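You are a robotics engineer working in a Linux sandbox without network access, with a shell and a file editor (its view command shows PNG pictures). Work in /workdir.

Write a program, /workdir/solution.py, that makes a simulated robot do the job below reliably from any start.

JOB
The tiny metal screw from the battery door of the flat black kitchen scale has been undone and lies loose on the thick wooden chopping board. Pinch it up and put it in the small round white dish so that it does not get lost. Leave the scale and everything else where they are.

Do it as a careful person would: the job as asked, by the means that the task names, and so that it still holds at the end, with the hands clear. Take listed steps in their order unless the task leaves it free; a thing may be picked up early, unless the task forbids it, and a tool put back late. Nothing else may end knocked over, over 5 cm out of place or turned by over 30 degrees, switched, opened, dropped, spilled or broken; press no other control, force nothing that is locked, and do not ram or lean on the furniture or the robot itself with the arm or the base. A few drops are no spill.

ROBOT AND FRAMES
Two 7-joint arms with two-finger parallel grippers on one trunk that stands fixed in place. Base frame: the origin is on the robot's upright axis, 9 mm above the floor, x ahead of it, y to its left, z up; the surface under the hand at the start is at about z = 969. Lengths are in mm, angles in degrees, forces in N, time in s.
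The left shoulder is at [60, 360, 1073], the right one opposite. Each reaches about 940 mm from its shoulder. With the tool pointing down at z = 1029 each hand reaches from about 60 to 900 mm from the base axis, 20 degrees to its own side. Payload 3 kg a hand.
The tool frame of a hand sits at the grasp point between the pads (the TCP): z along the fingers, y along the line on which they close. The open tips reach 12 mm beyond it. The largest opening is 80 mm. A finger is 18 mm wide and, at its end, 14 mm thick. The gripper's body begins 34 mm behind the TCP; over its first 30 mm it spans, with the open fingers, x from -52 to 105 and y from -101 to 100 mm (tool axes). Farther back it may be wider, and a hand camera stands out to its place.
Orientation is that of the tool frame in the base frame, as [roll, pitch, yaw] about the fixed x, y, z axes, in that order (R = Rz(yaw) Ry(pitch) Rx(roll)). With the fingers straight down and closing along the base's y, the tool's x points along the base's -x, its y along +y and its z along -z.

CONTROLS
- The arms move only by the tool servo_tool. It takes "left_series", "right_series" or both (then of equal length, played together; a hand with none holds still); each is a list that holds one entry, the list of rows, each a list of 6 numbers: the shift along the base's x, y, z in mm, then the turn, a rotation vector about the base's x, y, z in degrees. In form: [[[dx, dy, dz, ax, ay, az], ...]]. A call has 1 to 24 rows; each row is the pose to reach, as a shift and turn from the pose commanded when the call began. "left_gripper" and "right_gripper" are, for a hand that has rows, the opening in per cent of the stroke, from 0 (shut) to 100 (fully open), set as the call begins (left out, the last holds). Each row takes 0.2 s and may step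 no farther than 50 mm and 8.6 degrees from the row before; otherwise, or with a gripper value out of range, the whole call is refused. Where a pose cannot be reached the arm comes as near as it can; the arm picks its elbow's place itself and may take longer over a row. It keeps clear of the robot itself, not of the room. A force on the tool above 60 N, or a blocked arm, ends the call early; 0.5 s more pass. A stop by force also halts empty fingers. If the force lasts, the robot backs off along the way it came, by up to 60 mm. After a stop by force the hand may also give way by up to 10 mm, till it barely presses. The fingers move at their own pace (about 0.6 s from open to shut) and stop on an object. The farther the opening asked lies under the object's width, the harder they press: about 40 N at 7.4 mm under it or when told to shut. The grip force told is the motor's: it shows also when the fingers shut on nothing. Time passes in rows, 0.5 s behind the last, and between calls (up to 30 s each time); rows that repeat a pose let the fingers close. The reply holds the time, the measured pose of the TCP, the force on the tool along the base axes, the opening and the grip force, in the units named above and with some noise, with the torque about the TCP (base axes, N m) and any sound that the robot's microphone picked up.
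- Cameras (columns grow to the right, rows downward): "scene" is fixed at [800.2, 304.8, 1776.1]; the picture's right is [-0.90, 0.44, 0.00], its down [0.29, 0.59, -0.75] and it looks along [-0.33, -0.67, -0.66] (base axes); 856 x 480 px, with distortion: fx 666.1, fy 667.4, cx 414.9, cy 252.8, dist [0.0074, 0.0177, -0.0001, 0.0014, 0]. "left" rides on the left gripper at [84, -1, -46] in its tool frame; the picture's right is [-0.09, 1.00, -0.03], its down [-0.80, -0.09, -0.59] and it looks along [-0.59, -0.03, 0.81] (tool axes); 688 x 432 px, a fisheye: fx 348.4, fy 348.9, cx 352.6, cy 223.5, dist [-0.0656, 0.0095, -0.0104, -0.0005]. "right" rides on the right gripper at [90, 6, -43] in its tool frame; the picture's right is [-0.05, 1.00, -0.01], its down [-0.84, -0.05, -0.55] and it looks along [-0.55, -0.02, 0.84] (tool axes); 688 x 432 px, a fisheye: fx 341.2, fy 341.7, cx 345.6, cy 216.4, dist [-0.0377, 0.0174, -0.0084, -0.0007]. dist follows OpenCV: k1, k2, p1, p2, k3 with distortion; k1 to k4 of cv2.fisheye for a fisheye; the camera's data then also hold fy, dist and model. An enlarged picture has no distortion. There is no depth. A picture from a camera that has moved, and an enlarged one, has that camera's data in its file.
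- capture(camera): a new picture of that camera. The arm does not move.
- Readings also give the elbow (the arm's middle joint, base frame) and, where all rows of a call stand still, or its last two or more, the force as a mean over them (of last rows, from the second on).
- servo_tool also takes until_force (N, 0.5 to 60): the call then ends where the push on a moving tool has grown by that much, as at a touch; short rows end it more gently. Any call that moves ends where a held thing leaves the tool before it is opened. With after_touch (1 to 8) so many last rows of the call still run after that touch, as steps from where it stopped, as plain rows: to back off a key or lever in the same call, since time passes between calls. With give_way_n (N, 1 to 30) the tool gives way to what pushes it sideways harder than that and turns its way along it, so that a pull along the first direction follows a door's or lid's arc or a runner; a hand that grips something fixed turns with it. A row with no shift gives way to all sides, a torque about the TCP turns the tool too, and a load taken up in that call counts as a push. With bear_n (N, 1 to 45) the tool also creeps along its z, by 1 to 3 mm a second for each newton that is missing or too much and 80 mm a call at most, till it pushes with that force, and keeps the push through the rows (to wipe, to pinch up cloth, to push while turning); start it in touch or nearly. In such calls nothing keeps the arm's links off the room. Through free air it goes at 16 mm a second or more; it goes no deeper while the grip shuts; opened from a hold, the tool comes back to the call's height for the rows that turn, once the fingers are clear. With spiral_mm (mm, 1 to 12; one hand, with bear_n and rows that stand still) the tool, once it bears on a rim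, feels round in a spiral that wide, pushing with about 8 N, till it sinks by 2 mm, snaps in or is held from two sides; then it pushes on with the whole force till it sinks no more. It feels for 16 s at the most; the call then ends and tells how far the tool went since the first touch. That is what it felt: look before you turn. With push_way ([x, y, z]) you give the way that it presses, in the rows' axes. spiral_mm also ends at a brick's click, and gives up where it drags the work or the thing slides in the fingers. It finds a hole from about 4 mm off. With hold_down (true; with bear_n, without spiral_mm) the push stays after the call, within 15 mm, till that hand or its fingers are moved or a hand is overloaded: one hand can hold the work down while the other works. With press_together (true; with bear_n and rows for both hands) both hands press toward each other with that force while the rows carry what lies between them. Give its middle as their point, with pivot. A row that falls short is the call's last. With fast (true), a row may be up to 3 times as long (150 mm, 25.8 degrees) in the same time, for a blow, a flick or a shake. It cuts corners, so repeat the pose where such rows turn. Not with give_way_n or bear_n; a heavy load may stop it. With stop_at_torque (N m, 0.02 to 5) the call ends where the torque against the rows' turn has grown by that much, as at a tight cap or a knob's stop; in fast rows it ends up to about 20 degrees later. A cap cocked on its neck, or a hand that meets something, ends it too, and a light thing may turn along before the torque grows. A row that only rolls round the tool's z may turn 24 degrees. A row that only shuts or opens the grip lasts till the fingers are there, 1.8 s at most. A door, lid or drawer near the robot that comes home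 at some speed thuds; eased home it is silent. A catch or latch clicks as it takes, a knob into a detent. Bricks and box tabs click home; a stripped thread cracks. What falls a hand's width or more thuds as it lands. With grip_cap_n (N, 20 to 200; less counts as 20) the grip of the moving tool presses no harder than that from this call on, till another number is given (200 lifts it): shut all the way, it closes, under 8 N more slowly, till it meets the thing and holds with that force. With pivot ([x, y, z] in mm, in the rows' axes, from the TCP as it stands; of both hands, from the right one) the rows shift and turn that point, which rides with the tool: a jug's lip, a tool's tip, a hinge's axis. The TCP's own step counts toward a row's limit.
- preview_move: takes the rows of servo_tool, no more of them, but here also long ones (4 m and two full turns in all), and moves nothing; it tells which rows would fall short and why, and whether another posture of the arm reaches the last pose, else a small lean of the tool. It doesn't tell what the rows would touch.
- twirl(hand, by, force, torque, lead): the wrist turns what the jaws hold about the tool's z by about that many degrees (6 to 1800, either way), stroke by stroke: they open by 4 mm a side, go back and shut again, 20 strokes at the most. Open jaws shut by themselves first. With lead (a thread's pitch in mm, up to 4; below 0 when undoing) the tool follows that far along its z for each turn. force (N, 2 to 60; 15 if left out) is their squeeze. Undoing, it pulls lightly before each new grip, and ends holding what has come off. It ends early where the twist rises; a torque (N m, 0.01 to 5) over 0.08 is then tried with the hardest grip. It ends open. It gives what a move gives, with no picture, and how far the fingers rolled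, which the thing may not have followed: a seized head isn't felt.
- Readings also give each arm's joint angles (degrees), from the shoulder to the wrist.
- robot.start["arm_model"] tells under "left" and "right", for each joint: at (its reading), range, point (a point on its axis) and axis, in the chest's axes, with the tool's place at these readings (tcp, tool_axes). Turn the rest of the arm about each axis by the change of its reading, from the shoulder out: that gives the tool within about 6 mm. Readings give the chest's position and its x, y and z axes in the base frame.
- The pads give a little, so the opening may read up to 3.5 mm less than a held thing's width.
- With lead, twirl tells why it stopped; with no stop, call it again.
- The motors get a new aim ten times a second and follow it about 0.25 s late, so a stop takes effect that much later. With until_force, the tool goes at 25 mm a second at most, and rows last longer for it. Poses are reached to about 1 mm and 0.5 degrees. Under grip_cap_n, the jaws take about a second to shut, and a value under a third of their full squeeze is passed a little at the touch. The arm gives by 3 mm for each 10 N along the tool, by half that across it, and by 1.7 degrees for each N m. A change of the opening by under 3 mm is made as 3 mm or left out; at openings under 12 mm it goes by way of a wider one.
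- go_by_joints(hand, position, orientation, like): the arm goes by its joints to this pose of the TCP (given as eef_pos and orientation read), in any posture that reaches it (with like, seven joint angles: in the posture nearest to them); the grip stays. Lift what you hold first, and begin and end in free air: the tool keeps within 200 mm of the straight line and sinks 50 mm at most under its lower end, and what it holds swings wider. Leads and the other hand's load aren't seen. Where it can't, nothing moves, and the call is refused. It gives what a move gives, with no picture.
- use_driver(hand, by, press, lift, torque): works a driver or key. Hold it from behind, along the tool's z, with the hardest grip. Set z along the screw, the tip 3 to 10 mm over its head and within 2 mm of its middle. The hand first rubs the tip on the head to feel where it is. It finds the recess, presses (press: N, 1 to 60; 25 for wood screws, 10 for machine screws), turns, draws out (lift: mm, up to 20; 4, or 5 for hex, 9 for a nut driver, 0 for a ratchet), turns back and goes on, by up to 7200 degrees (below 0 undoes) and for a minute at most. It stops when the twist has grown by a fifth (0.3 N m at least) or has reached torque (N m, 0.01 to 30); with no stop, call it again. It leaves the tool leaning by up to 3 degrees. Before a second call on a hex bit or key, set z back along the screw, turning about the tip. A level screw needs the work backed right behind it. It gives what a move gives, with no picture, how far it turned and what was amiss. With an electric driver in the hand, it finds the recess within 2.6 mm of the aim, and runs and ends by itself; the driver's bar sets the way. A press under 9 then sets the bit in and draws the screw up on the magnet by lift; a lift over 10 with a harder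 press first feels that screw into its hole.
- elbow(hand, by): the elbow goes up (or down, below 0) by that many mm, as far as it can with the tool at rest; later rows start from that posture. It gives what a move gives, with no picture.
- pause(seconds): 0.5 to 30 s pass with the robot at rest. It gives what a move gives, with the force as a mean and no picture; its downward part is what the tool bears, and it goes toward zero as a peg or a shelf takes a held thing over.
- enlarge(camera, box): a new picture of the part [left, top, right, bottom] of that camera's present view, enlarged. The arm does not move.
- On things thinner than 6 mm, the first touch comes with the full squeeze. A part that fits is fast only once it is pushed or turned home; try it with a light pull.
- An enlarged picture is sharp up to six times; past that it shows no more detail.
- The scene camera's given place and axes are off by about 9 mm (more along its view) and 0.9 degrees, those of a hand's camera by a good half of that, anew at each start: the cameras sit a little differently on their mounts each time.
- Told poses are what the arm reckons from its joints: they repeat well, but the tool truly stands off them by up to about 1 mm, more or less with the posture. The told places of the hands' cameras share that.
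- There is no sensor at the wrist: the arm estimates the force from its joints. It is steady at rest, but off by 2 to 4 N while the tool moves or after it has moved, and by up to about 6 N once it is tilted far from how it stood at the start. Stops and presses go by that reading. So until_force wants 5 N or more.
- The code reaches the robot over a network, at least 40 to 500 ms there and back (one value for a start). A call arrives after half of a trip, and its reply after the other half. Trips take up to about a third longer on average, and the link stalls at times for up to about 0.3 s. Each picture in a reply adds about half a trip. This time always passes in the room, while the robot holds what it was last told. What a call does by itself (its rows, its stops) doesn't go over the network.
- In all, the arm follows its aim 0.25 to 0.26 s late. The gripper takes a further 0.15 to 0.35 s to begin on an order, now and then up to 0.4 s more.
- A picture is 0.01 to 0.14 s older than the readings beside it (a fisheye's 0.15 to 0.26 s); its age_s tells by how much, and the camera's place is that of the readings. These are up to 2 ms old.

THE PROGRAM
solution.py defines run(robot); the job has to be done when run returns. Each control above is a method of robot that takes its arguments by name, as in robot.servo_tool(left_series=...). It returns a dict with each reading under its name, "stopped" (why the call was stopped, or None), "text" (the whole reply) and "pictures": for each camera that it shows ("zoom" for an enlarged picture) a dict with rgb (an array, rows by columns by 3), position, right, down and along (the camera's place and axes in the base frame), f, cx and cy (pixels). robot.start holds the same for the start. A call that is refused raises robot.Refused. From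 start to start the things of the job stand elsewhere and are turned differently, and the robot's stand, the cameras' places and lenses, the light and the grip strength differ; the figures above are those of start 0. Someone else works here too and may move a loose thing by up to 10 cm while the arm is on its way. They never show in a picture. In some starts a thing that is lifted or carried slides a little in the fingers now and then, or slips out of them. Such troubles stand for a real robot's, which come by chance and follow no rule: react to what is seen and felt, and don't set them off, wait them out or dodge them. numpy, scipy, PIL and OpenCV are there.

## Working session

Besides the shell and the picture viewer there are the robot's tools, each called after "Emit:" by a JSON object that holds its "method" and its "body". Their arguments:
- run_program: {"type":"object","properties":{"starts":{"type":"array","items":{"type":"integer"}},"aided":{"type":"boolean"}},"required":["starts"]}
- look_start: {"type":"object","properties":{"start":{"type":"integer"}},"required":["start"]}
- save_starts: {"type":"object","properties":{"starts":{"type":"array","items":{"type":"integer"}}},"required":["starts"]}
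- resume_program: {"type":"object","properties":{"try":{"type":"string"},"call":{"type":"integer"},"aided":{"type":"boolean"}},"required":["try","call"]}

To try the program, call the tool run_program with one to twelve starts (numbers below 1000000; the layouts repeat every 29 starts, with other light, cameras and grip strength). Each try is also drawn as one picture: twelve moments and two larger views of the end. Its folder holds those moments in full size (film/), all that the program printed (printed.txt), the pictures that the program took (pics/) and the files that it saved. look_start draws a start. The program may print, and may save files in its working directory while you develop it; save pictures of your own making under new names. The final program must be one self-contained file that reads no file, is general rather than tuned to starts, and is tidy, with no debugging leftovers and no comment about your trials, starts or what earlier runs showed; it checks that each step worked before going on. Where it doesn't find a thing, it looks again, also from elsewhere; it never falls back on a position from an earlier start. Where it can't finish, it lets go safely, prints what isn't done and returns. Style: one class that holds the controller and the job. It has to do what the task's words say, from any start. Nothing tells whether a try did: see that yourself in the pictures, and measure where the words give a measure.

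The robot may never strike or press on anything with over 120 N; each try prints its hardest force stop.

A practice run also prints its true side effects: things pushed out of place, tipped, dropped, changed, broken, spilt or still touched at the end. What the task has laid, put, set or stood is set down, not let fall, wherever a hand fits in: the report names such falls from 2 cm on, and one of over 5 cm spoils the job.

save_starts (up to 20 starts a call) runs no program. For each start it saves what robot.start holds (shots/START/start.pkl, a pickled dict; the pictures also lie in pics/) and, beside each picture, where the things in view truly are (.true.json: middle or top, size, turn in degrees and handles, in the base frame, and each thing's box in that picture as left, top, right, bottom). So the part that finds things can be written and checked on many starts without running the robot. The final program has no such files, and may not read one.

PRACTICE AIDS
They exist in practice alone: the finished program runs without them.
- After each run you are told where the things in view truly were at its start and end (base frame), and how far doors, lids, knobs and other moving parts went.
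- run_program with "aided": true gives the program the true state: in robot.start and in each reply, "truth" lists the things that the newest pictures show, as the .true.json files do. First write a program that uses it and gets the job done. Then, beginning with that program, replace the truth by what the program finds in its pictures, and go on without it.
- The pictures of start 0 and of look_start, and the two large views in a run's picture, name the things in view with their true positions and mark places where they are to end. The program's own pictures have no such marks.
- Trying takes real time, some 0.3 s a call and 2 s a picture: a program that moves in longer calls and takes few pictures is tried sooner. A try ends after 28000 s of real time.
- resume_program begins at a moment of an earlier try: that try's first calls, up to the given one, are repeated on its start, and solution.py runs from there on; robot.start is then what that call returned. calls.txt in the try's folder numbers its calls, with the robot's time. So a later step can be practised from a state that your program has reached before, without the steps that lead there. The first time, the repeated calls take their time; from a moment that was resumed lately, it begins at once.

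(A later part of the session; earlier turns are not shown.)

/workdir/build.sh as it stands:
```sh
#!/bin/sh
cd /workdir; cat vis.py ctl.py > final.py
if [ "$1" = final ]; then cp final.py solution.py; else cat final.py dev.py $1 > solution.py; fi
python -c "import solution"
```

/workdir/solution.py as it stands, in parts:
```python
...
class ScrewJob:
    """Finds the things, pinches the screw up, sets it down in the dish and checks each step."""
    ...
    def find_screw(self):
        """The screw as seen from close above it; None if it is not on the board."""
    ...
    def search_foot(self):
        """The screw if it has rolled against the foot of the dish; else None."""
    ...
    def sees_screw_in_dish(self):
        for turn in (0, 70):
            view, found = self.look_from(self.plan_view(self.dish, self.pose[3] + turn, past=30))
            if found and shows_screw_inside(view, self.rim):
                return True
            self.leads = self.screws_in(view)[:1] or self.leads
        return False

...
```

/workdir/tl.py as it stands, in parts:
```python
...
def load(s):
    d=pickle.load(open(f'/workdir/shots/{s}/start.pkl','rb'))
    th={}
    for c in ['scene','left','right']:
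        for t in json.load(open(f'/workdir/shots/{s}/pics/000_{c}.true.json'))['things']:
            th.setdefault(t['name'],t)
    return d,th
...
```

Emit:
{"method": "run_program", "body": {"starts": [52,53,54,55,56,57,58,59,60,61,62,63], "aided": true}}

```text
start 52: the program ran to its end; ended at 53 s after 26 calls; force stops 0; side effects: none; picture: runs/019_start52/film.png
truly, at the start (base frame, mm): screw middle [567.0, 291.0, 946.0], turned -74.0 degrees; ramekin middle [574.0, 378.0, 965.0], turned 15.0 degrees; kitchen scale middle [613.0, 117.0, 951.0], turned 82.0 degrees; microwave door middle [667.0, 720.0, 1021.0], turned to 0.0 degrees (shut 0.0, open 100.0)
truly, at the end (base frame, mm): screw middle [571.0, 376.0, 949.0], turned -28.0 degrees; ramekin middle [574.0, 378.0, 965.0], turned 15.0 degrees; chopping board middle [621.0, 210.0, 916.0], turned -98.0 degrees; kitchen scale middle [613.0, 117.0, 951.0], turned 82.0 degrees; kitchen scale tare button middle [696.0, 153.0, 961.0], slid to -0.0 (shut 0.0, open 2.0)
truly, parts that move: microwave door turns from 0 (shut) to 100 (open) degrees: 0 at the start, 0 to 0 on the way, 0 at the end; kitchen scale tare button slides from 0 (shut) to 2 (open) mm: -0 at the start, -0 to -0 on the way, -0 at the end; microwave stop button slides from 0 (shut) to 2 (open) mm: -0 at the start, -0 to -0 on the way, -0 at the end; microwave time dial turns from 0 (shut) to 240 (open) degrees: 0 at the start, 0 to 0 on the way, 0 at the end; microwave start button slides from 0 (shut) to 2 (open) mm: -0 at the start, -0 to -0 on the way, -0 at the end; toaster lever slides from 0 (shut) to 74 (open) mm: -0 at the start, -0 to -0 on the way, -0 at the end; toaster cancel button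 slides from 0 (shut) to 2 (open) mm: -0 at the start, -0 to -0 on the way, -0 at the end
The screw lies in the dish.

start 53: the program ran to its end; ended at 62 s after 27 calls; force stops 0; side effects: none; picture: runs/019_start53/film.png
truly, at the start (base frame, mm): screw middle [721.0, -268.0, 1024.0], turned -123.0 degrees; ramekin middle [775.0, -195.0, 1044.0], turned 60.0 degrees; kitchen scale middle [666.0, -409.0, 1030.0], turned 42.0 degrees
truly, at the end (base frame, mm): screw middle [810.0, -235.0, 1028.0], turned -81.0 degrees; ramekin middle [815.0, -235.0, 1044.0], turned 61.0 degrees; kitchen scale middle [666.0, -408.0, 1030.0], turned 42.0 degrees; chopping board middle [739.0, -335.0, 991.0], turned -138.0 degrees; oven mode dial middle [260.0, -523.0, 851.0], turned to 0.0 degrees (shut 0.0, open 270.0); kitchen scale tare button middle [761.0, -436.0, 1040.0], slid to -0.0 (shut 0.0, open 2.0)
truly, parts that move: oven mode dial turns from 0 (shut) to 270 (open) degrees: 0 at the start, 0 to 0 on the way, 0 at the end; kitchen scale tare button slides from 0 (shut) to 2 (open) mm: -0 at the start, -0 to -0 on the way, -0 at the end; microwave start button slides from 0 (shut) to 2 (open) mm: -0 at the start, -0 to -0 on the way, -0 at the end; microwave stop button slides from 0 (shut) to 2 (open) mm: -0 at the start, -0 to -0 on the way, -0 at the end; microwave time dial turns from 0 (shut) to 240 (open) degrees: 0 at the start, 0 to 0 on the way, 0 at the end; microwave door turns from 0 (shut) to 100 (open) degrees: 0 at the start, 0 to 0 on the way, 0 at the end; toaster lever slides from 0 (shut) to 81 (open) mm: -0 at the start, -0 to -0 on the way, -0 at the end; toaster browning dial turns from 0 (shut) to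 250 (open) degrees: 100 at the start, 100 to 100 on the way, 100 at the end
The screw lies in the dish.

start 54: the program ran to its end; ended at 57 s after 26 calls; force stops 0; side effects: none; picture: runs/019_start54/film.png
truly, at the start (base frame, mm): screw middle [678.0, -205.0, 1008.0], turned -168.0 degrees; ramekin middle [799.0, -161.0, 1028.0], turned -47.0 degrees; kitchen scale middle [618.0, -355.0, 1014.0], turned 36.0 degrees; kitchen scale tare button middle [707.0, -391.0, 1024.0], slid to -0.0 (shut 0.0, open 2.0); chopping board middle [696.0, -292.0, 976.0], turned -144.0 degrees
truly, at the end (base frame, mm): screw middle [803.0, -159.0, 1012.0], turned 104.0 degrees; ramekin middle [799.0, -161.0, 1028.0], turned -47.0 degrees; kitchen scale middle [618.0, -355.0, 1014.0], turned 36.0 degrees; chopping board middle [696.0, -292.0, 976.0], turned -144.0 degrees; kitchen scale tare button middle [707.0, -391.0, 1024.0], slid to -0.0 (shut 0.0, open 2.0); oven mode dial middle [231.0, -512.0, 840.0], turned to 0.0 degrees (shut 0.0, open 270.0)
truly, parts that move: kitchen scale tare button slides from 0 (shut) to 2 (open) mm: -0 at the start, -0 to -0 on the way, -0 at the end; oven mode dial turns from 0 (shut) to 270 (open) degrees: 0 at the start, 0 to 0 on the way, 0 at the end; microwave stop button slides from 0 (shut) to 2 (open) mm: -0 at the start, -0 to -0 on the way, -0 at the end; microwave start button slides from 0 (shut) to 2 (open) mm: -0 at the start, -0 to -0 on the way, -0 at the end; microwave time dial turns from 0 (shut) to 240 (open) degrees: 0 at the start, 0 to 0 on the way, 0 at the end; microwave door turns from 0 (shut) to 100 (open) degrees: 0 at the start, 0 to 0 on the way, 0 at the end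; toaster lever slides from 0 (shut) to 79 (open) mm: -0 at the start, -0 to -0 on the way, -0 at the end; toaster browning dial turns from 0 (shut) to 250 (open) degrees: 100 at the start, 100 to 100 on the way, 100 at the end
The screw lies in the dish.

start 55: the program ran to its end; ended at 60 s after 27 calls; force stops 0; side effects: none; picture: runs/019_start55/film.png
truly, at the start (base frame, mm): screw middle [581.0, 287.0, 900.0], turned -99.0 degrees; ramekin middle [561.0, 345.0, 917.0], turned 111.0 degrees; microwave stop button middle [693.0, 626.0, 979.0], slid to -0.0 (shut 0.0, open 2.0); kitchen scale middle [674.0, 161.0, 905.0], turned 100.0 degrees; microwave door middle [553.0, 757.0, 971.0], turned to 0.0 degrees (shut 0.0, open 100.0); microwave start button middle [721.0, 603.0, 979.0], slid to -0.0 (shut 0.0, open 2.0); microwave time dial middle [702.0, 608.0, 912.0], turned to 0.0 degrees (shut 0.0, open 240.0); kitchen scale tare button middle [738.0, 218.0, 914.0], slid to -0.0 (shut 0.0, open 2.0); chopping board middle [654.0, 248.0, 871.0], turned -80.0 degrees; hood off button middle [616.0, -184.0, 1558.0], slid to -0.0 (shut 0.0, open 2.0); speaker middle [649.0, 846.0, 1112.0], turned -39.0 degrees
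truly, at the end (base frame, mm): screw middle [642.0, 384.0, 903.0], turned -28.0 degrees; ramekin middle [646.0, 384.0, 917.0], turned 111.0 degrees; chopping board middle [654.0, 248.0, 871.0], turned -80.0 degrees; kitchen scale middle [674.0, 161.0, 905.0], turned 100.0 degrees; kitchen scale tare button middle [738.0, 218.0, 914.0], slid to -0.0 (shut 0.0, open 2.0); microwave time dial middle [702.0, 608.0, 912.0], turned to 0.0 degrees (shut 0.0, open 240.0); microwave stop button middle [693.0, 626.0, 979.0], slid to -0.0 (shut 0.0, open 2.0); microwave start button middle [721.0, 603.0, 979.0], slid to -0.0 (shut 0.0, open 2.0); microwave door middle [553.0, 757.0, 971.0], turned to 0.0 degrees (shut 0.0, open 100.0)
truly, parts that move: microwave stop button slides from 0 (shut) to 2 (open) mm: -0 at the start, -0 to -0 on the way, -0 at the end; microwave door turns from 0 (shut) to 100 (open) degrees: 0 at the start, 0 to 0 on the way, 0 at the end; microwave start button slides from 0 (shut) to 2 (open) mm: -0 at the start, -0 to -0 on the way, -0 at the end; microwave time dial turns from 0 (shut) to 240 (open) degrees: 0 at the start, 0 to 0 on the way, 0 at the end; kitchen scale tare button slides from 0 (shut) to 2 (open) mm: -0 at the start, -0 to -0 on the way, -0 at the end; hood off button slides from 0 (shut) to 2 (open) mm: -0 at the start, -0 to -0 on the way, -0 at the end; toaster cancel button slides from 0 (shut) to 2 (open) mm: -0 at the start, -0 to -0 on the way, -0 at the end; toaster lever slides from 0 (shut) to 70 (open) mm: -0 at the start, -0 to -0 on the way, -0 at the end
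The screw lies in the dish.

start 56: the program ran to its end; ended at 62 s after 26 calls; force stops 0; side effects: none; picture: runs/019_start56/film.png
truly, at the start (base frame, mm): screw middle [636.0, -155.0, 924.0], turned -65.0 degrees; ramekin middle [766.0, -152.0, 942.0], turned 14.0 degrees; kitchen scale middle [568.0, -319.0, 929.0], turned 49.0 degrees; kitchen scale tare button middle [655.0, -334.0, 939.0], slid to -0.0 (shut 0.0, open 2.0); microwave door middle [935.0, 100.0, 997.0], turned to 0.0 degrees (shut 0.0, open 100.0); chopping board middle [625.0, -247.0, 895.0], turned -131.0 degrees; microwave stop button middle [941.0, -97.0, 1006.0], slid to -0.0 (shut 0.0, open 2.0); filter funnel middle [931.0, 363.0, 1034.0], turned -108.0 degrees; speaker middle [1069.0, 94.0, 1142.0], turned -84.0 degrees; microwave start button middle [944.0, -134.0, 1006.0], slid to -0.0 (shut 0.0, open 2.0)
truly, at the end (base frame, mm): screw middle [762.0, -152.0, 927.0], turned -59.0 degrees; ramekin middle [766.0, -152.0, 942.0], turned 14.0 degrees; kitchen scale middle [568.0, -319.0, 929.0], turned 49.0 degrees; chopping board middle [625.0, -247.0, 895.0], turned -131.0 degrees; kitchen scale tare button middle [655.0, -334.0, 939.0], slid to -0.0 (shut 0.0, open 2.0); oven mode dial middle [285.0, -459.0, 770.0], turned to 0.0 degrees (shut 0.0, open 270.0)
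truly, parts that move: kitchen scale tare button slides from 0 (shut) to 2 (open) mm: -0 at the start, -0 to -0 on the way, -0 at the end; microwave door turns from 0 (shut) to 100 (open) degrees: 0 at the start, 0 to 0 on the way, 0 at the end; microwave stop button slides from 0 (shut) to 2 (open) mm: -0 at the start, -0 to -0 on the way, -0 at the end; microwave start button slides from 0 (shut) to 2 (open) mm: -0 at the start, -0 to -0 on the way, -0 at the end; oven mode dial turns from 0 (shut) to 270 (open) degrees: 0 at the start, 0 to 0 on the way, 0 at the end; microwave time dial turns from 0 (shut) to 240 (open) degrees: 0 at the start, 0 to 0 on the way, 0 at the end; toaster lever slides from 0 (shut) to 72 (open) mm: -0 at the start, -0 to -0 on the way, -0 at the end; toaster browning dial turns from 0 (shut) to 250 (open) degrees: 100 at the start, 100 to 100 on the way, 100 at the end
The screw lies in the dish.

start 57: the program ran to its end; ended at 78 s after 33 calls; force stops 0; side effects: none; picture: runs/019_start57/film.png
truly, at the start (base frame, mm): screw middle [632.0, 206.0, 904.0], turned 23.0 degrees; ramekin middle [754.0, 219.0, 922.0], turned -19.0 degrees; kitchen scale middle [673.0, 62.0, 909.0], turned 83.0 degrees; kitchen scale tare button middle [752.0, 98.0, 919.0], slid to -0.0 (shut 0.0, open 2.0); microwave stop button middle [771.0, 534.0, 985.0], slid to -0.0 (shut 0.0, open 2.0); chopping board middle [679.0, 154.0, 875.0], turned -97.0 degrees; microwave start button middle [797.0, 507.0, 985.0], slid to -0.0 (shut 0.0, open 2.0); pepper mill button middle [999.0, 22.0, 1006.0], slid to -0.0 (shut 0.0, open 2.0); microwave door middle [647.0, 683.0, 976.0], turned to 0.0 degrees (shut 0.0, open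 100.0); kitchen roll middle [928.0, 147.0, 962.0], turned -57.0 degrees; microwave time dial middle [779.0, 516.0, 917.0], turned to 0.0 degrees (shut 0.0, open 240.0)
truly, at the end (base frame, mm): screw middle [756.0, 218.0, 908.0], turned 78.0 degrees; ramekin middle [754.0, 219.0, 922.0], turned -19.0 degrees; chopping board middle [679.0, 154.0, 875.0], turned -97.0 degrees; kitchen scale middle [673.0, 62.0, 909.0], turned 83.0 degrees; kitchen scale tare button middle [752.0, 98.0, 919.0], slid to -0.0 (shut 0.0, open 2.0); oven mode dial middle [483.0, -145.0, 753.0], turned to 0.0 degrees (shut 0.0, open 270.0)
truly, parts that move: kitchen scale tare button slides from 0 (shut) to 2 (open) mm: -0 at the start, -0 to -0 on the way, -0 at the end; microwave stop button slides from 0 (shut) to 2 (open) mm: -0 at the start, -0 to -0 on the way, -0 at the end; microwave start button slides from 0 (shut) to 2 (open) mm: -0 at the start, -0 to -0 on the way, -0 at the end; pepper mill button slides from 0 (shut) to 2 (open) mm: -0 at the start, -0 to -0 on the way, -0 at the end; microwave door turns from 0 (shut) to 100 (open) degrees: 0 at the start, 0 to 0 on the way, 0 at the end; microwave time dial turns from 0 (shut) to 240 (open) degrees: 0 at the start, 0 to 0 on the way, 0 at the end; oven mode dial turns from 0 (shut) to 270 (open) degrees: 0 at the start, 0 to 0 on the way, 0 at the end; toaster cancel button slides from 0 (shut) to 2 (open) mm: -0 at the start, -0 to -0 on the way, -0 at the end
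Setback: the board is not at the height for which the screw was sighted
The screw lies in the dish.

start 58: the program ran to its end; ended at 87 s after 33 calls; force stops 0; side effects: none; picture: runs/019_start58/film.png
truly, at the start (base frame, mm): screw middle [678.0, -227.0, 1031.0], turned -50.0 degrees; ramekin middle [807.0, -276.0, 1052.0], turned -38.0 degrees; kitchen scale middle [606.0, -380.0, 1037.0], turned 46.0 degrees; kitchen scale tare button middle [703.0, -402.0, 1048.0], slid to -0.0 (shut 0.0, open 2.0); chopping board middle [675.0, -301.0, 998.0], turned -134.0 degrees
truly, at the end (base frame, mm): screw middle [808.0, -275.0, 1035.0], turned -85.0 degrees; ramekin middle [807.0, -276.0, 1052.0], turned -38.0 degrees; kitchen scale middle [606.0, -380.0, 1037.0], turned 46.0 degrees; chopping board middle [675.0, -301.0, 998.0], turned -134.0 degrees; kitchen scale tare button middle [703.0, -402.0, 1048.0], slid to -0.0 (shut 0.0, open 2.0); oven mode dial middle [221.0, -502.0, 857.0], turned to -0.0 degrees (shut 0.0, open 270.0)
truly, parts that move: kitchen scale tare button slides from 0 (shut) to 2 (open) mm: -0 at the start, -0 to -0 on the way, -0 at the end; oven mode dial turns from 0 (shut) to 270 (open) degrees: -0 at the start, -0 to -0 on the way, -0 at the end; microwave start button slides from 0 (shut) to 2 (open) mm: -0 at the start, -0 to -0 on the way, -0 at the end; microwave time dial turns from 0 (shut) to 240 (open) degrees: 0 at the start, 0 to 0 on the way, 0 at the end; toaster cancel button slides from 0 (shut) to 2 (open) mm: -0 at the start, -0 to -0 on the way, -0 at the end; microwave stop button slides from 0 (shut) to 2 (open) mm: -0 at the start, -0 to -0 on the way, -0 at the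 end; toaster lever slides from 0 (shut) to 82 (open) mm: -0 at the start, -0 to -0 on the way, -0 at the end; toaster browning dial turns from 0 (shut) to 250 (open) degrees: 100 at the start, 100 to 100 on the way, 100 at the end
Setback: the board is not at the height for which the screw was sighted
The screw lies in the dish.

start 59: the program ran to its end; ended at 66 s after 28 calls; force stops 0; side effects: none; picture: runs/019_start59/film.png
truly, at the start (base frame, mm): screw middle [717.0, -156.0, 928.0], turned -84.0 degrees; ramekin middle [857.0, -193.0, 946.0], turned 3.0 degrees; kitchen scale middle [649.0, -322.0, 933.0], turned 41.0 degrees; kitchen scale tare button middle [734.0, -349.0, 943.0], slid to -0.0 (shut 0.0, open 2.0)
truly, at the end (base frame, mm): screw middle [775.0, -136.0, 931.0], turned -74.0 degrees; ramekin middle [778.0, -132.0, 946.0], turned 4.0 degrees; kitchen scale middle [649.0, -322.0, 933.0], turned 41.0 degrees; chopping board middle [717.0, -258.0, 898.0], turned -139.0 degrees; kitchen scale tare button middle [734.0, -349.0, 943.0], slid to -0.0 (shut 0.0, open 2.0); oven mode dial middle [321.0, -483.0, 771.0], turned to 0.0 degrees (shut 0.0, open 270.0); kitchen roll middle [865.0, -478.0, 988.0], turned -125.0 degrees; kitchen roll stand middle [865.0, -478.0, 1016.0], turned -125.0 degrees
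truly, parts that move: kitchen scale tare button slides from 0 (shut) to 2 (open) mm: -0 at the start, -0 to -0 on the way, -0 at the end; oven mode dial turns from 0 (shut) to 270 (open) degrees: 0 at the start, 0 to 0 on the way, 0 at the end; microwave start button slides from 0 (shut) to 2 (open) mm: -0 at the start, -0 to -0 on the way, -0 at the end; microwave time dial turns from 0 (shut) to 240 (open) degrees: 0 at the start, 0 to 0 on the way, 0 at the end; microwave stop button slides from 0 (shut) to 2 (open) mm: -0 at the start, -0 to -0 on the way, -0 at the end; toaster lever slides from 0 (shut) to 74 (open) mm: -0 at the start, -0 to -0 on the way, -0 at the end; toaster cancel button slides from 0 (shut) to 2 (open) mm: -0 at the start, -0 to -0 on the way, -0 at the end; microwave door turns from 0 (shut) to 100 (open) degrees: 0 at the start, 0 to 0 on the way, 0 at the end
The screw lies in the dish.

start 60: the program ran to its end; ended at 58 s after 26 calls; force stops 0; side effects: none; picture: runs/019_start60/film.png
truly, at the start (base frame, mm): screw middle [621.0, -253.0, 899.0], turned 40.0 degrees; ramekin middle [784.0, -238.0, 917.0], turned 107.0 degrees; kitchen scale middle [576.0, -373.0, 904.0], turned 49.0 degrees; kitchen scale tare button middle [660.0, -387.0, 914.0], slid to -0.0 (shut 0.0, open 2.0); chopping board middle [631.0, -302.0, 871.0], turned -131.0 degrees
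truly, at the end (base frame, mm): screw middle [785.0, -237.0, 903.0], turned 99.0 degrees; ramekin middle [785.0, -238.0, 917.0], turned 107.0 degrees; kitchen scale middle [576.0, -373.0, 904.0], turned 49.0 degrees; chopping board middle [631.0, -302.0, 871.0], turned -131.0 degrees; kitchen scale tare button middle [660.0, -387.0, 914.0], slid to -0.0 (shut 0.0, open 2.0); oven mode dial middle [281.0, -475.0, 749.0], turned to 0.0 degrees (shut 0.0, open 270.0)
truly, parts that move: kitchen scale tare button slides from 0 (shut) to 2 (open) mm: -0 at the start, -0 to -0 on the way, -0 at the end; oven mode dial turns from 0 (shut) to 270 (open) degrees: 0 at the start, 0 to 0 on the way, 0 at the end; microwave start button slides from 0 (shut) to 2 (open) mm: -0 at the start, -0 to -0 on the way, -0 at the end; microwave stop button slides from 0 (shut) to 2 (open) mm: -0 at the start, -0 to -0 on the way, -0 at the end; microwave time dial turns from 0 (shut) to 240 (open) degrees: 0 at the start, 0 to 0 on the way, 0 at the end; microwave door turns from 0 (shut) to 100 (open) degrees: 0 at the start, 0 to 0 on the way, 0 at the end; toaster lever slides from 0 (shut) to 70 (open) mm: -0 at the start, -0 to -0 on the way, -0 at the end; toaster browning dial turns from 0 (shut) to 250 (open) degrees: 100 at the start, 100 to 100 on the way, 100 at the end
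The screw lies in the dish.

start 61: the program ran to its end; ended at 52 s after 26 calls; force stops 0; side effects: none; picture: runs/019_start61/film.png
truly, at the start (base frame, mm): screw middle [349.0, 289.0, 1038.0], turned -58.0 degrees; ramekin middle [482.0, 297.0, 1058.0], turned 48.0 degrees; kitchen scale middle [420.0, 113.0, 1044.0], turned 90.0 degrees; kitchen scale tare button middle [504.0, 164.0, 1054.0], slid to -0.0 (shut 0.0, open 2.0); pepper mill button middle [717.0, -33.0, 1153.0], slid to -0.0 (shut 0.0, open 2.0); chopping board middle [415.0, 216.0, 1005.0], turned -90.0 degrees; microwave stop button middle [470.0, 538.0, 1130.0], slid to -0.0 (shut 0.0, open 2.0); microwave start button middle [503.0, 511.0, 1130.0], slid to -0.0 (shut 0.0, open 2.0); electric pepper mill middle [717.0, -33.0, 1063.0], turned -89.0 degrees; microwave door middle [310.0, 691.0, 1120.0], turned to 0.0 degrees (shut 0.0, open 100.0); microwave time dial middle [481.0, 518.0, 1052.0], turned to 0.0 degrees (shut 0.0, open 240.0); kitchen roll middle [762.0, 155.0, 1104.0], turned -31.0 degrees; salt mill button middle [807.0, 51.0, 1153.0], slid to -0.0 (shut 0.0, open 2.0); speaker middle [422.0, 792.0, 1283.0], turned -40.0 degrees; speaker stand middle [456.0, 775.0, 1323.0], turned -40.0 degrees
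truly, at the end (base frame, mm): screw middle [479.0, 298.0, 1042.0], turned -99.0 degrees; ramekin middle [482.0, 297.0, 1058.0], turned 48.0 degrees; chopping board middle [415.0, 216.0, 1005.0], turned -90.0 degrees; kitchen scale tare button middle [504.0, 164.0, 1054.0], slid to -0.0 (shut 0.0, open 2.0); kitchen scale middle [420.0, 113.0, 1044.0], turned 90.0 degrees; microwave start button middle [503.0, 511.0, 1130.0], slid to -0.0 (shut 0.0, open 2.0); microwave time dial middle [481.0, 518.0, 1052.0], turned to 0.0 degrees (shut 0.0, open 240.0); microwave stop button middle [470.0, 538.0, 1130.0], slid to -0.0 (shut 0.0, open 2.0); toaster cancel button middle [698.0, 255.0, 1016.0], slid to -0.0 (shut 0.0, open 2.0); toaster lever middle [730.0, 352.0, 1111.0], slid to -0.0 (shut 0.0, open 81.0); toaster middle [731.0, 384.0, 1077.0], turned 0.0 degrees; microwave door middle [310.0, 691.0, 1120.0], turned to 0.0 degrees (shut 0.0, open 100.0); toaster browning dial middle [762.0, 250.0, 1016.0], turned to 100.0 degrees (shut 0.0, open 250.0); pepper mill button middle [717.0, -33.0, 1153.0], slid to -0.0 (shut 0.0, open 2.0); kitchen roll middle [762.0, 155.0, 1104.0], turned -31.0 degrees; kitchen roll stand middle [762.0, 155.0, 1134.0], turned -31.0 degrees
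truly, parts that move: kitchen scale tare button slides from 0 (shut) to 2 (open) mm: -0 at the start, -0 to -0 on the way, -0 at the end; pepper mill button slides from 0 (shut) to 2 (open) mm: -0 at the start, -0 to -0 on the way, -0 at the end; microwave stop button slides from 0 (shut) to 2 (open) mm: -0 at the start, -0 to -0 on the way, -0 at the end; microwave start button slides from 0 (shut) to 2 (open) mm: -0 at the start, -0 to -0 on the way, -0 at the end; microwave door turns from 0 (shut) to 100 (open) degrees: 0 at the start, 0 to 0 on the way, 0 at the end; microwave time dial turns from 0 (shut) to 240 (open) degrees: 0 at the start, 0 to 0 on the way, 0 at the end; salt mill button slides from 0 (shut) to 2 (open) mm: -0 at the start, -0 to -0 on the way, -0 at the end; toaster cancel button slides from 0 (shut) to 2 (open) mm: -0 at the start, -0 to -0 on the way, -0 at the end
The screw lies in the dish.

start 62: the program ran to its end; ended at 72 s after 32 calls; force stops 0; side effects: none; picture: runs/019_start62/film.png
truly, at the start (base frame, mm): screw middle [576.0, 331.0, 1028.0], turned 128.0 degrees; ramekin middle [683.0, 337.0, 1049.0], turned -72.0 degrees; microwave door middle [632.0, 801.0, 1111.0], turned to 0.0 degrees (shut 0.0, open 100.0)
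truly, at the end (base frame, mm): screw middle [622.0, 263.0, 1032.0], turned -11.0 degrees; ramekin middle [636.0, 281.0, 1049.0], turned -72.0 degrees; chopping board middle [647.0, 247.0, 995.0], turned -94.0 degrees; kitchen scale middle [645.0, 143.0, 1034.0], turned 86.0 degrees; kitchen scale tare button middle [733.0, 189.0, 1045.0], slid to -0.0 (shut 0.0, open 2.0)
truly, parts that move: microwave door turns from 0 (shut) to 100 (open) degrees: 0 at the start, 0 to 0 on the way, 0 at the end; kitchen scale tare button slides from 0 (shut) to 2 (open) mm: -0 at the start, -0 to -0 on the way, -0 at the end; microwave start button slides from 0 (shut) to 2 (open) mm: -0 at the start, -0 to -0 on the way, -0 at the end; microwave time dial turns from 0 (shut) to 240 (open) degrees: 0 at the start, 0 to 0 on the way, 0 at the end; microwave stop button slides from 0 (shut) to 2 (open) mm: -0 at the start, -0 to -0 on the way, -0 at the end; toaster cancel button slides from 0 (shut) to 2 (open) mm: -0 at the start, -0 to -0 on the way, -0 at the end; toaster lever slides from 0 (shut) to 81 (open) mm: -0 at the start, -0 to -0 on the way, -0 at the end; salt mill button slides from 0 (shut) to 2 (open) mm: -0 at the start, -0 to -0 on the way, -0 at the end
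Setback: stopped in row 11 (left hand): the held thing left the tool; the commanded pose is now the measured one
The screw lies in the dish.

start 63: the program ran to its end; ended at 60 s after 26 calls; force stops 0; side effects: none; picture: runs/019_start63/film.png
truly, at the start (base frame, mm): screw middle [776.0, -179.0, 1034.0], turned 96.0 degrees; ramekin middle [839.0, -255.0, 1054.0], turned 20.0 degrees; kitchen scale middle [692.0, -327.0, 1040.0], turned 42.0 degrees
truly, at the end (base frame, mm): screw middle [894.0, -211.0, 1038.0], turned 132.0 degrees; ramekin middle [888.0, -212.0, 1054.0], turned 20.0 degrees; kitchen scale middle [692.0, -327.0, 1040.0], turned 42.0 degrees; kitchen scale tare button middle [787.0, -355.0, 1051.0], slid to -0.0 (shut 0.0, open 2.0); chopping board middle [765.0, -254.0, 1001.0], turned -138.0 degrees; oven mode dial middle [264.0, -461.0, 861.0], turned to 0.0 degrees (shut 0.0, open 270.0)
truly, parts that move: kitchen scale tare button slides from 0 (shut) to 2 (open) mm: -0 at the start, -0 to -0 on the way, -0 at the end; oven mode dial turns from 0 (shut) to 270 (open) degrees: 0 at the start, 0 to 0 on the way, 0 at the end; microwave start button slides from 0 (shut) to 2 (open) mm: -0 at the start, -0 to -0 on the way, -0 at the end; microwave time dial turns from 0 (shut) to 240 (open) degrees: 0 at the start, 0 to 0 on the way, 0 at the end; microwave stop button slides from 0 (shut) to 2 (open) mm: -0 at the start, -0 to -0 on the way, -0 at the end; toaster cancel button slides from 0 (shut) to 2 (open) mm: -0 at the start, -0 to -0 on the way, -0 at the end; toaster lever slides from 0 (shut) to 81 (open) mm: -0 at the start, -0 to -0 on the way, -0 at the end; toaster browning dial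 turns from 0 (shut) to 250 (open) degrees: 100 at the start, 100 to 100 on the way, 100 at the end
The screw lies in the dish.
```

```bash
cd /workdir && python sm.py runs/019_*; tail -12 runs/019_start62/txt.txt | cut -c1-220
```

```text
019_start52 dz -6,-5 d.80/2 s.78/2,.38/151 d.68/1 d.74/0 s.62/2 P(y15 ln0 open22 cost1 rel0 clear3.4)>1.66 o1.9 d.72/1 R(y62 ln0 gap0.0 clear5.2)>0.02 o1.9 d.69/1 <in dish True>
019_start53 dz 0,0 d.68/4 s.75/2 d.62/0 d.62/1 d.64/1 s.78/2 P(y-21 ln0 open25 cost1 rel10 clear4.8)>1.76 o2.6 d.54/3 R(y10 ln0 gap0.0 clear4.7)>-0.2 o2.6 d.54/1 <in dish True>
019_start54 dz -0,-0 d.71/4 s.81/7 d.68/2 d.71/1 s.76/3 P(y73 ln0 open32 cost1 rel-30 clear15.0)>0.01 o2.4 d.66/1 R(y15 ln0 gap0.0 clear7.2)>0.17 o2.4 d.62/1 <in dish True>
019_start55 dz -8,-7 d.78/2 s.71/5 d.62/4 d.65/3 d.70/2 s.78/0 P(y-9 ln0 open22 cost0 rel0 clear8.0)>2.36 o2.2 d.69/2 R(y62 ln0 gap0.0 clear4.2)>-0.0 o2.2 d.69/1 <in dish True>
019_start56 dz -8,-9 d.67/2 s.77/3 d.55/1 d.49/2 s.73/3 P(y24 ln0 open22 cost0 rel0 clear24.9)>3.72 o2.0 d.61/1 R(y32 ln0 gap0.0 clear3.8)>-0.1 o2.0 d.64/1 <in dish True>
019_start57 dz -6,-7 d.74/3 s.76/2 d.52/4 d.65/1 s.78/0 P(y-64 ln0 open22 cost1 rel0 clear6.1)>6.40 o21.4 d.68/1 s.77/5 P(y-62 ln0 open22 cost1 rel0 clear7.1)>0.14 o2.0 d.72/2 R(y-12 ln0 gap0.0 clear3.7)>0.00 o2.0 d.64/2 <in dish True>
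019_start58 dz -2,-3 d.71/4 s.69/3 d.51/4 d.57/0 s.71/3 P(y40 ln0 open22 cost1 rel-0 clear5.5)>4.53 o21.7 d.60/1 s.7/1 P(y42 ln0 open22 cost1 rel0 clear5.0)>0.11 o2.7 d.62/2 R(y6 ln0 gap0.0 clear4.4)>-0.0 o2.7 d.58/1 <in dish True>
019_start59 dz -9,-9 d.71/5 s.78/4 d.69/0 d.68/1 d.69/1 s.55/4 P(y4 ln0 open22 cost0 rel0 clear5.2)>0.98 o1.8 d.60/1 R(y18 ln0 gap0.0 clear4.4)>0.11 o1.8 d.61/1 <in dish True>
019_start60 dz 1,2 d.80/2 s.86/2 d.73/1 d.48/4 s.81/2 P(y-50 ln0 open22 cost1 rel0 clear11.1)>2.30 o2.4 d.66/2 R(y10 ln0 gap0.0 clear4.2)>0.24 o2.4 d.72/1 <in dish True>
019_start61 dz -1,-1 d.69/1 s.76/4 d.54/1 d.48/1 s.73/2 P(y30 ln0 open22 cost1 rel-0 clear23.6)>2.13 o2.7 d.61/1 R(y-8 ln0 gap0.0 clear4.1)>-0.1 o2.7 d.57/1 <in dish True>
019_start62 dz -6,-0 d.71/6 s.64/3 d.66/2 d.66/2 d.71/2 s.62/4 P(y-55 ln5 open51 WEAK cost1 rel90 clear7.3)>2.67 o33.2 SHIFT[-10.4, 59.1, 40.0] edge -56>0.70 o33.2 d.50/1 s.77/4 P(y77 ln0 open22 cost1 rel0 clear21.0)>0.10 o2.8 <!! move: stopped in row 11 (left hand): the held thing left > d.61/1 <in dish True>
019_start63 dz -5,-4 d.78/2 s.77/2 d.74/2 d.75/1 dX.41/1 s.78/5 P(y7 ln0 open22 cost0 rel-0 clear16.3)>2.35 o2.2 d.65/1 R(y10 ln21 gap6.0 clear3.2) d.64/1 <in dish True>
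plan_pinch [567.4, 390.1, 1036.7, 77.0, 0.0, 0.0] open 22 firm True cost 1 rel 0 clear 21.0
  t55.0 move [567.4, 390.1, 1089.4, 77.0, 0.0, 0.0] err [0.4, 0.1, 0.1, -0.1, 0.2, 0.1] F[-0.6, 0.6, 1.2] o21.6  
  t57.8 move [567.4, 390.1, 1042.4, 77.0, 0.0, 0.0] err [0.4, -0.1, -0.0, -0.1, 0.1, 0.1] F[-0.7, 0.7, 1.0] o21.6  
  t60.5 move [567.4, 390.1, 1030.9, 77.0, 0.0, 0.0] err [0.4, -0.2, 5.9, -0.1, 0.1, 0.1] F[-1.5, 0.4, -0.3] o21.4 TOUCH 
lower 0.10743220134759213
  t62.3 move [567.8, 389.9, 1036.3, 76.9, 0.1, 0.1] err [0.0, 0.0, 0.5, 0.0, 0.0, 0.0] F[-1.4, 0.5, 1.9] o2.8  
  t64.1 move [567.8, 389.9, 1089.6, 76.9, 0.1, 0.1] err [-0.4, 0.4, 0.1, -0.0, 0.0, 0.0] F[0.5, 0.0, -0.6] o2.8  
!! move: stopped in row 11 (left hand): the held thing left the tool; the comma at [628.8, 293.1, 1089.2, -0.0, -0.2, 0.4]
  t68.4 move [665.1, 283.2, 1112.6, -0.0, 0.0, 0.0] err [-0.6, -0.0, -0.4, 0.1, 0.0, -0.1] F[-0.2, 0.3, -1.6] o79.9  
dish True 0.61 [636.1, 282.0, 1072.9, 43.9] level 1024.7 doubt 0.5 p 1.071 TRUE [636.0, 281.0, 1049.0] -72.0
in dish True
  t71.8 move [369.6, 345.1, 1114.2, -2.8, 0.0, 0.0] err [-0.3, 0.3, -0.4, 0.3, -0.0, -0.1] F[-0.1, -0.1, -0.5] o79.9  
```

```bash
cd /workdir && cat t6.py | head -40; cat tl.py | head -30; ls shots/3; python - <<'EOF'
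import json,glob
T={}
for f in glob.glob('/workdir/shots/*/pics/*.true.json'):
    d=json.load(open(f)); d=d if isinstance(d,list) else d.get('things',d.get('truth'))
    for t in d: T.setdefault(t['name'],t)
print(list(T)); print(T.get('toaster'))
EOF
```

```text
from final import *; import time
j=ScrewJob.__new__(ScrewJob); j.hand='right'; j.blocked_yaws=[]; j.shut=False; j.doubt=.5
for lv,p in ((900,.92),(1005,1.04),(1048,1.08)):
  for dist in (800,850,880,900,920,940):
    xy=np.array([60.+dist,-360]); j.rim=Record(mean=np.r_[xy,lv+45*p,41*p]); j.scale=Record(centre=xy+[-100,-220],yaw=0,size=SCALE_SIZE)
    j.board=Record(centre=xy+[-90,-110],yaw=90,size=BOARD_SIZE*p); j.gate=make_poses([450,-360],lv+82,0); j.poses={'right':make_poses(xy,lv+82,0)}
    t=time.time()
    try: P,g=j.plan_release(); print(lv,dist,(P-np.r_[xy,lv,0,0,0]).round(),g,j.clearance(*hand_points(P[None],10.),True).round(1),overreach('right',P).round(1),(j.plan_view(xy,0,0,0)-np.r_[xy,lv,0,0,0]).round(),round(time.time()-t,1))
    except RuntimeError as e: print(lv,dist,e)
import pickle,json,glob,numpy as np,cv2
def load(s):
    d=pickle.load(open(f'/workdir/shots/{s}/start.pkl','rb'))
    th={}
    for c in ['scene','left','right']:
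        for t in json.load(open(f'/workdir/shots/{s}/pics/000_{c}.true.json'))['things']:
            th.setdefault(t['name'],t)
    return d,th
import os
def truth(s):
    """things of start s; those not in view are taken from the same layout (height shifted)."""
    th=load(s)[1] if os.path.exists(f'/workdir/shots/{s}') else load(s%29)[1]
    for k in range(s%29,100,29):
        t2=load(k)[1]; dz=th['ramekin']['centre'][2]-t2['ramekin']['centre'][2]
        for n,t in t2.items():
            if n not in th and 'size' in t:
                t['centre'][2]+=dz; t['foot_top_z']=[a+dz for a in t['foot_top_z']]; th[n]=t
    return th
def true_board(th):
    from types import SimpleNamespace as R
    K=th['kitchen scale']; hd=lambda a:np.array([np.cos(np.radians(a)),np.sin(np.radians(a))]); pr=K['size'][1]/199
    if 'chopping board' in th:
        B=th['chopping board']; c=np.array(B['centre'][:2]); u=hd(B['yaw']); u=u*np.sign(u@(c-K['centre'][:2]))
        return R(centre=c+u*21*pr,yaw=B['yaw'],size=np.array([392,269])*pr,sure=1)
    return R(centre=np.array(K['centre'][:2])+hd(K['yaw'])*(96+21)*pr+hd(K['yaw']+90)*5,yaw=K['yaw'],size=np.array([392,269])*pr,sure=0)
pics
start.pkl
['screw', 'ramekin', 'microwave stop button', 'speaker', 'speaker stand', 'microwave start button', 'microwave door', 'kitchen scale', 'kitchen scale tare button', 'microwave time dial', 'microwave', 'pepper mill button', 'chopping board', 'lid', 'electric pepper mill', 'salt mill button', 'kitchen roll', 'filter funnel', 'oven mode dial', 'electric salt mill', 'hood off button']
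None
```

```bash
cd /workdir && cat > x_tour.py <<'EOF'

_sv=ScrewJob.survey
def _tour(self,s):
    _sv(self,s); keep=self.leads; self.leads=[]; si=self.screws_in
    self.screws_in=lambda v:(si(v),[])[1]
    try:
        self.find_screw(); self.sees_screw_in_dish(); self.search_foot()
    except RuntimeError as e: print('TOUR',e)
    del self.screws_in; self.leads=keep
ScrewJob.survey=_tour
_pk.dump=lambda *a:0
EOF
./build.sh x_tour.py; sed -i 's/^_pk.dump=lambda \*a:0$/_pk=Record(dump=lambda *a:0)/' x_tour.py; ./build.sh x_tour.py; tail -2 solution.py
```

```text
ScrewJob.survey=_tour
_pk=Record(dump=lambda *a:0)
```

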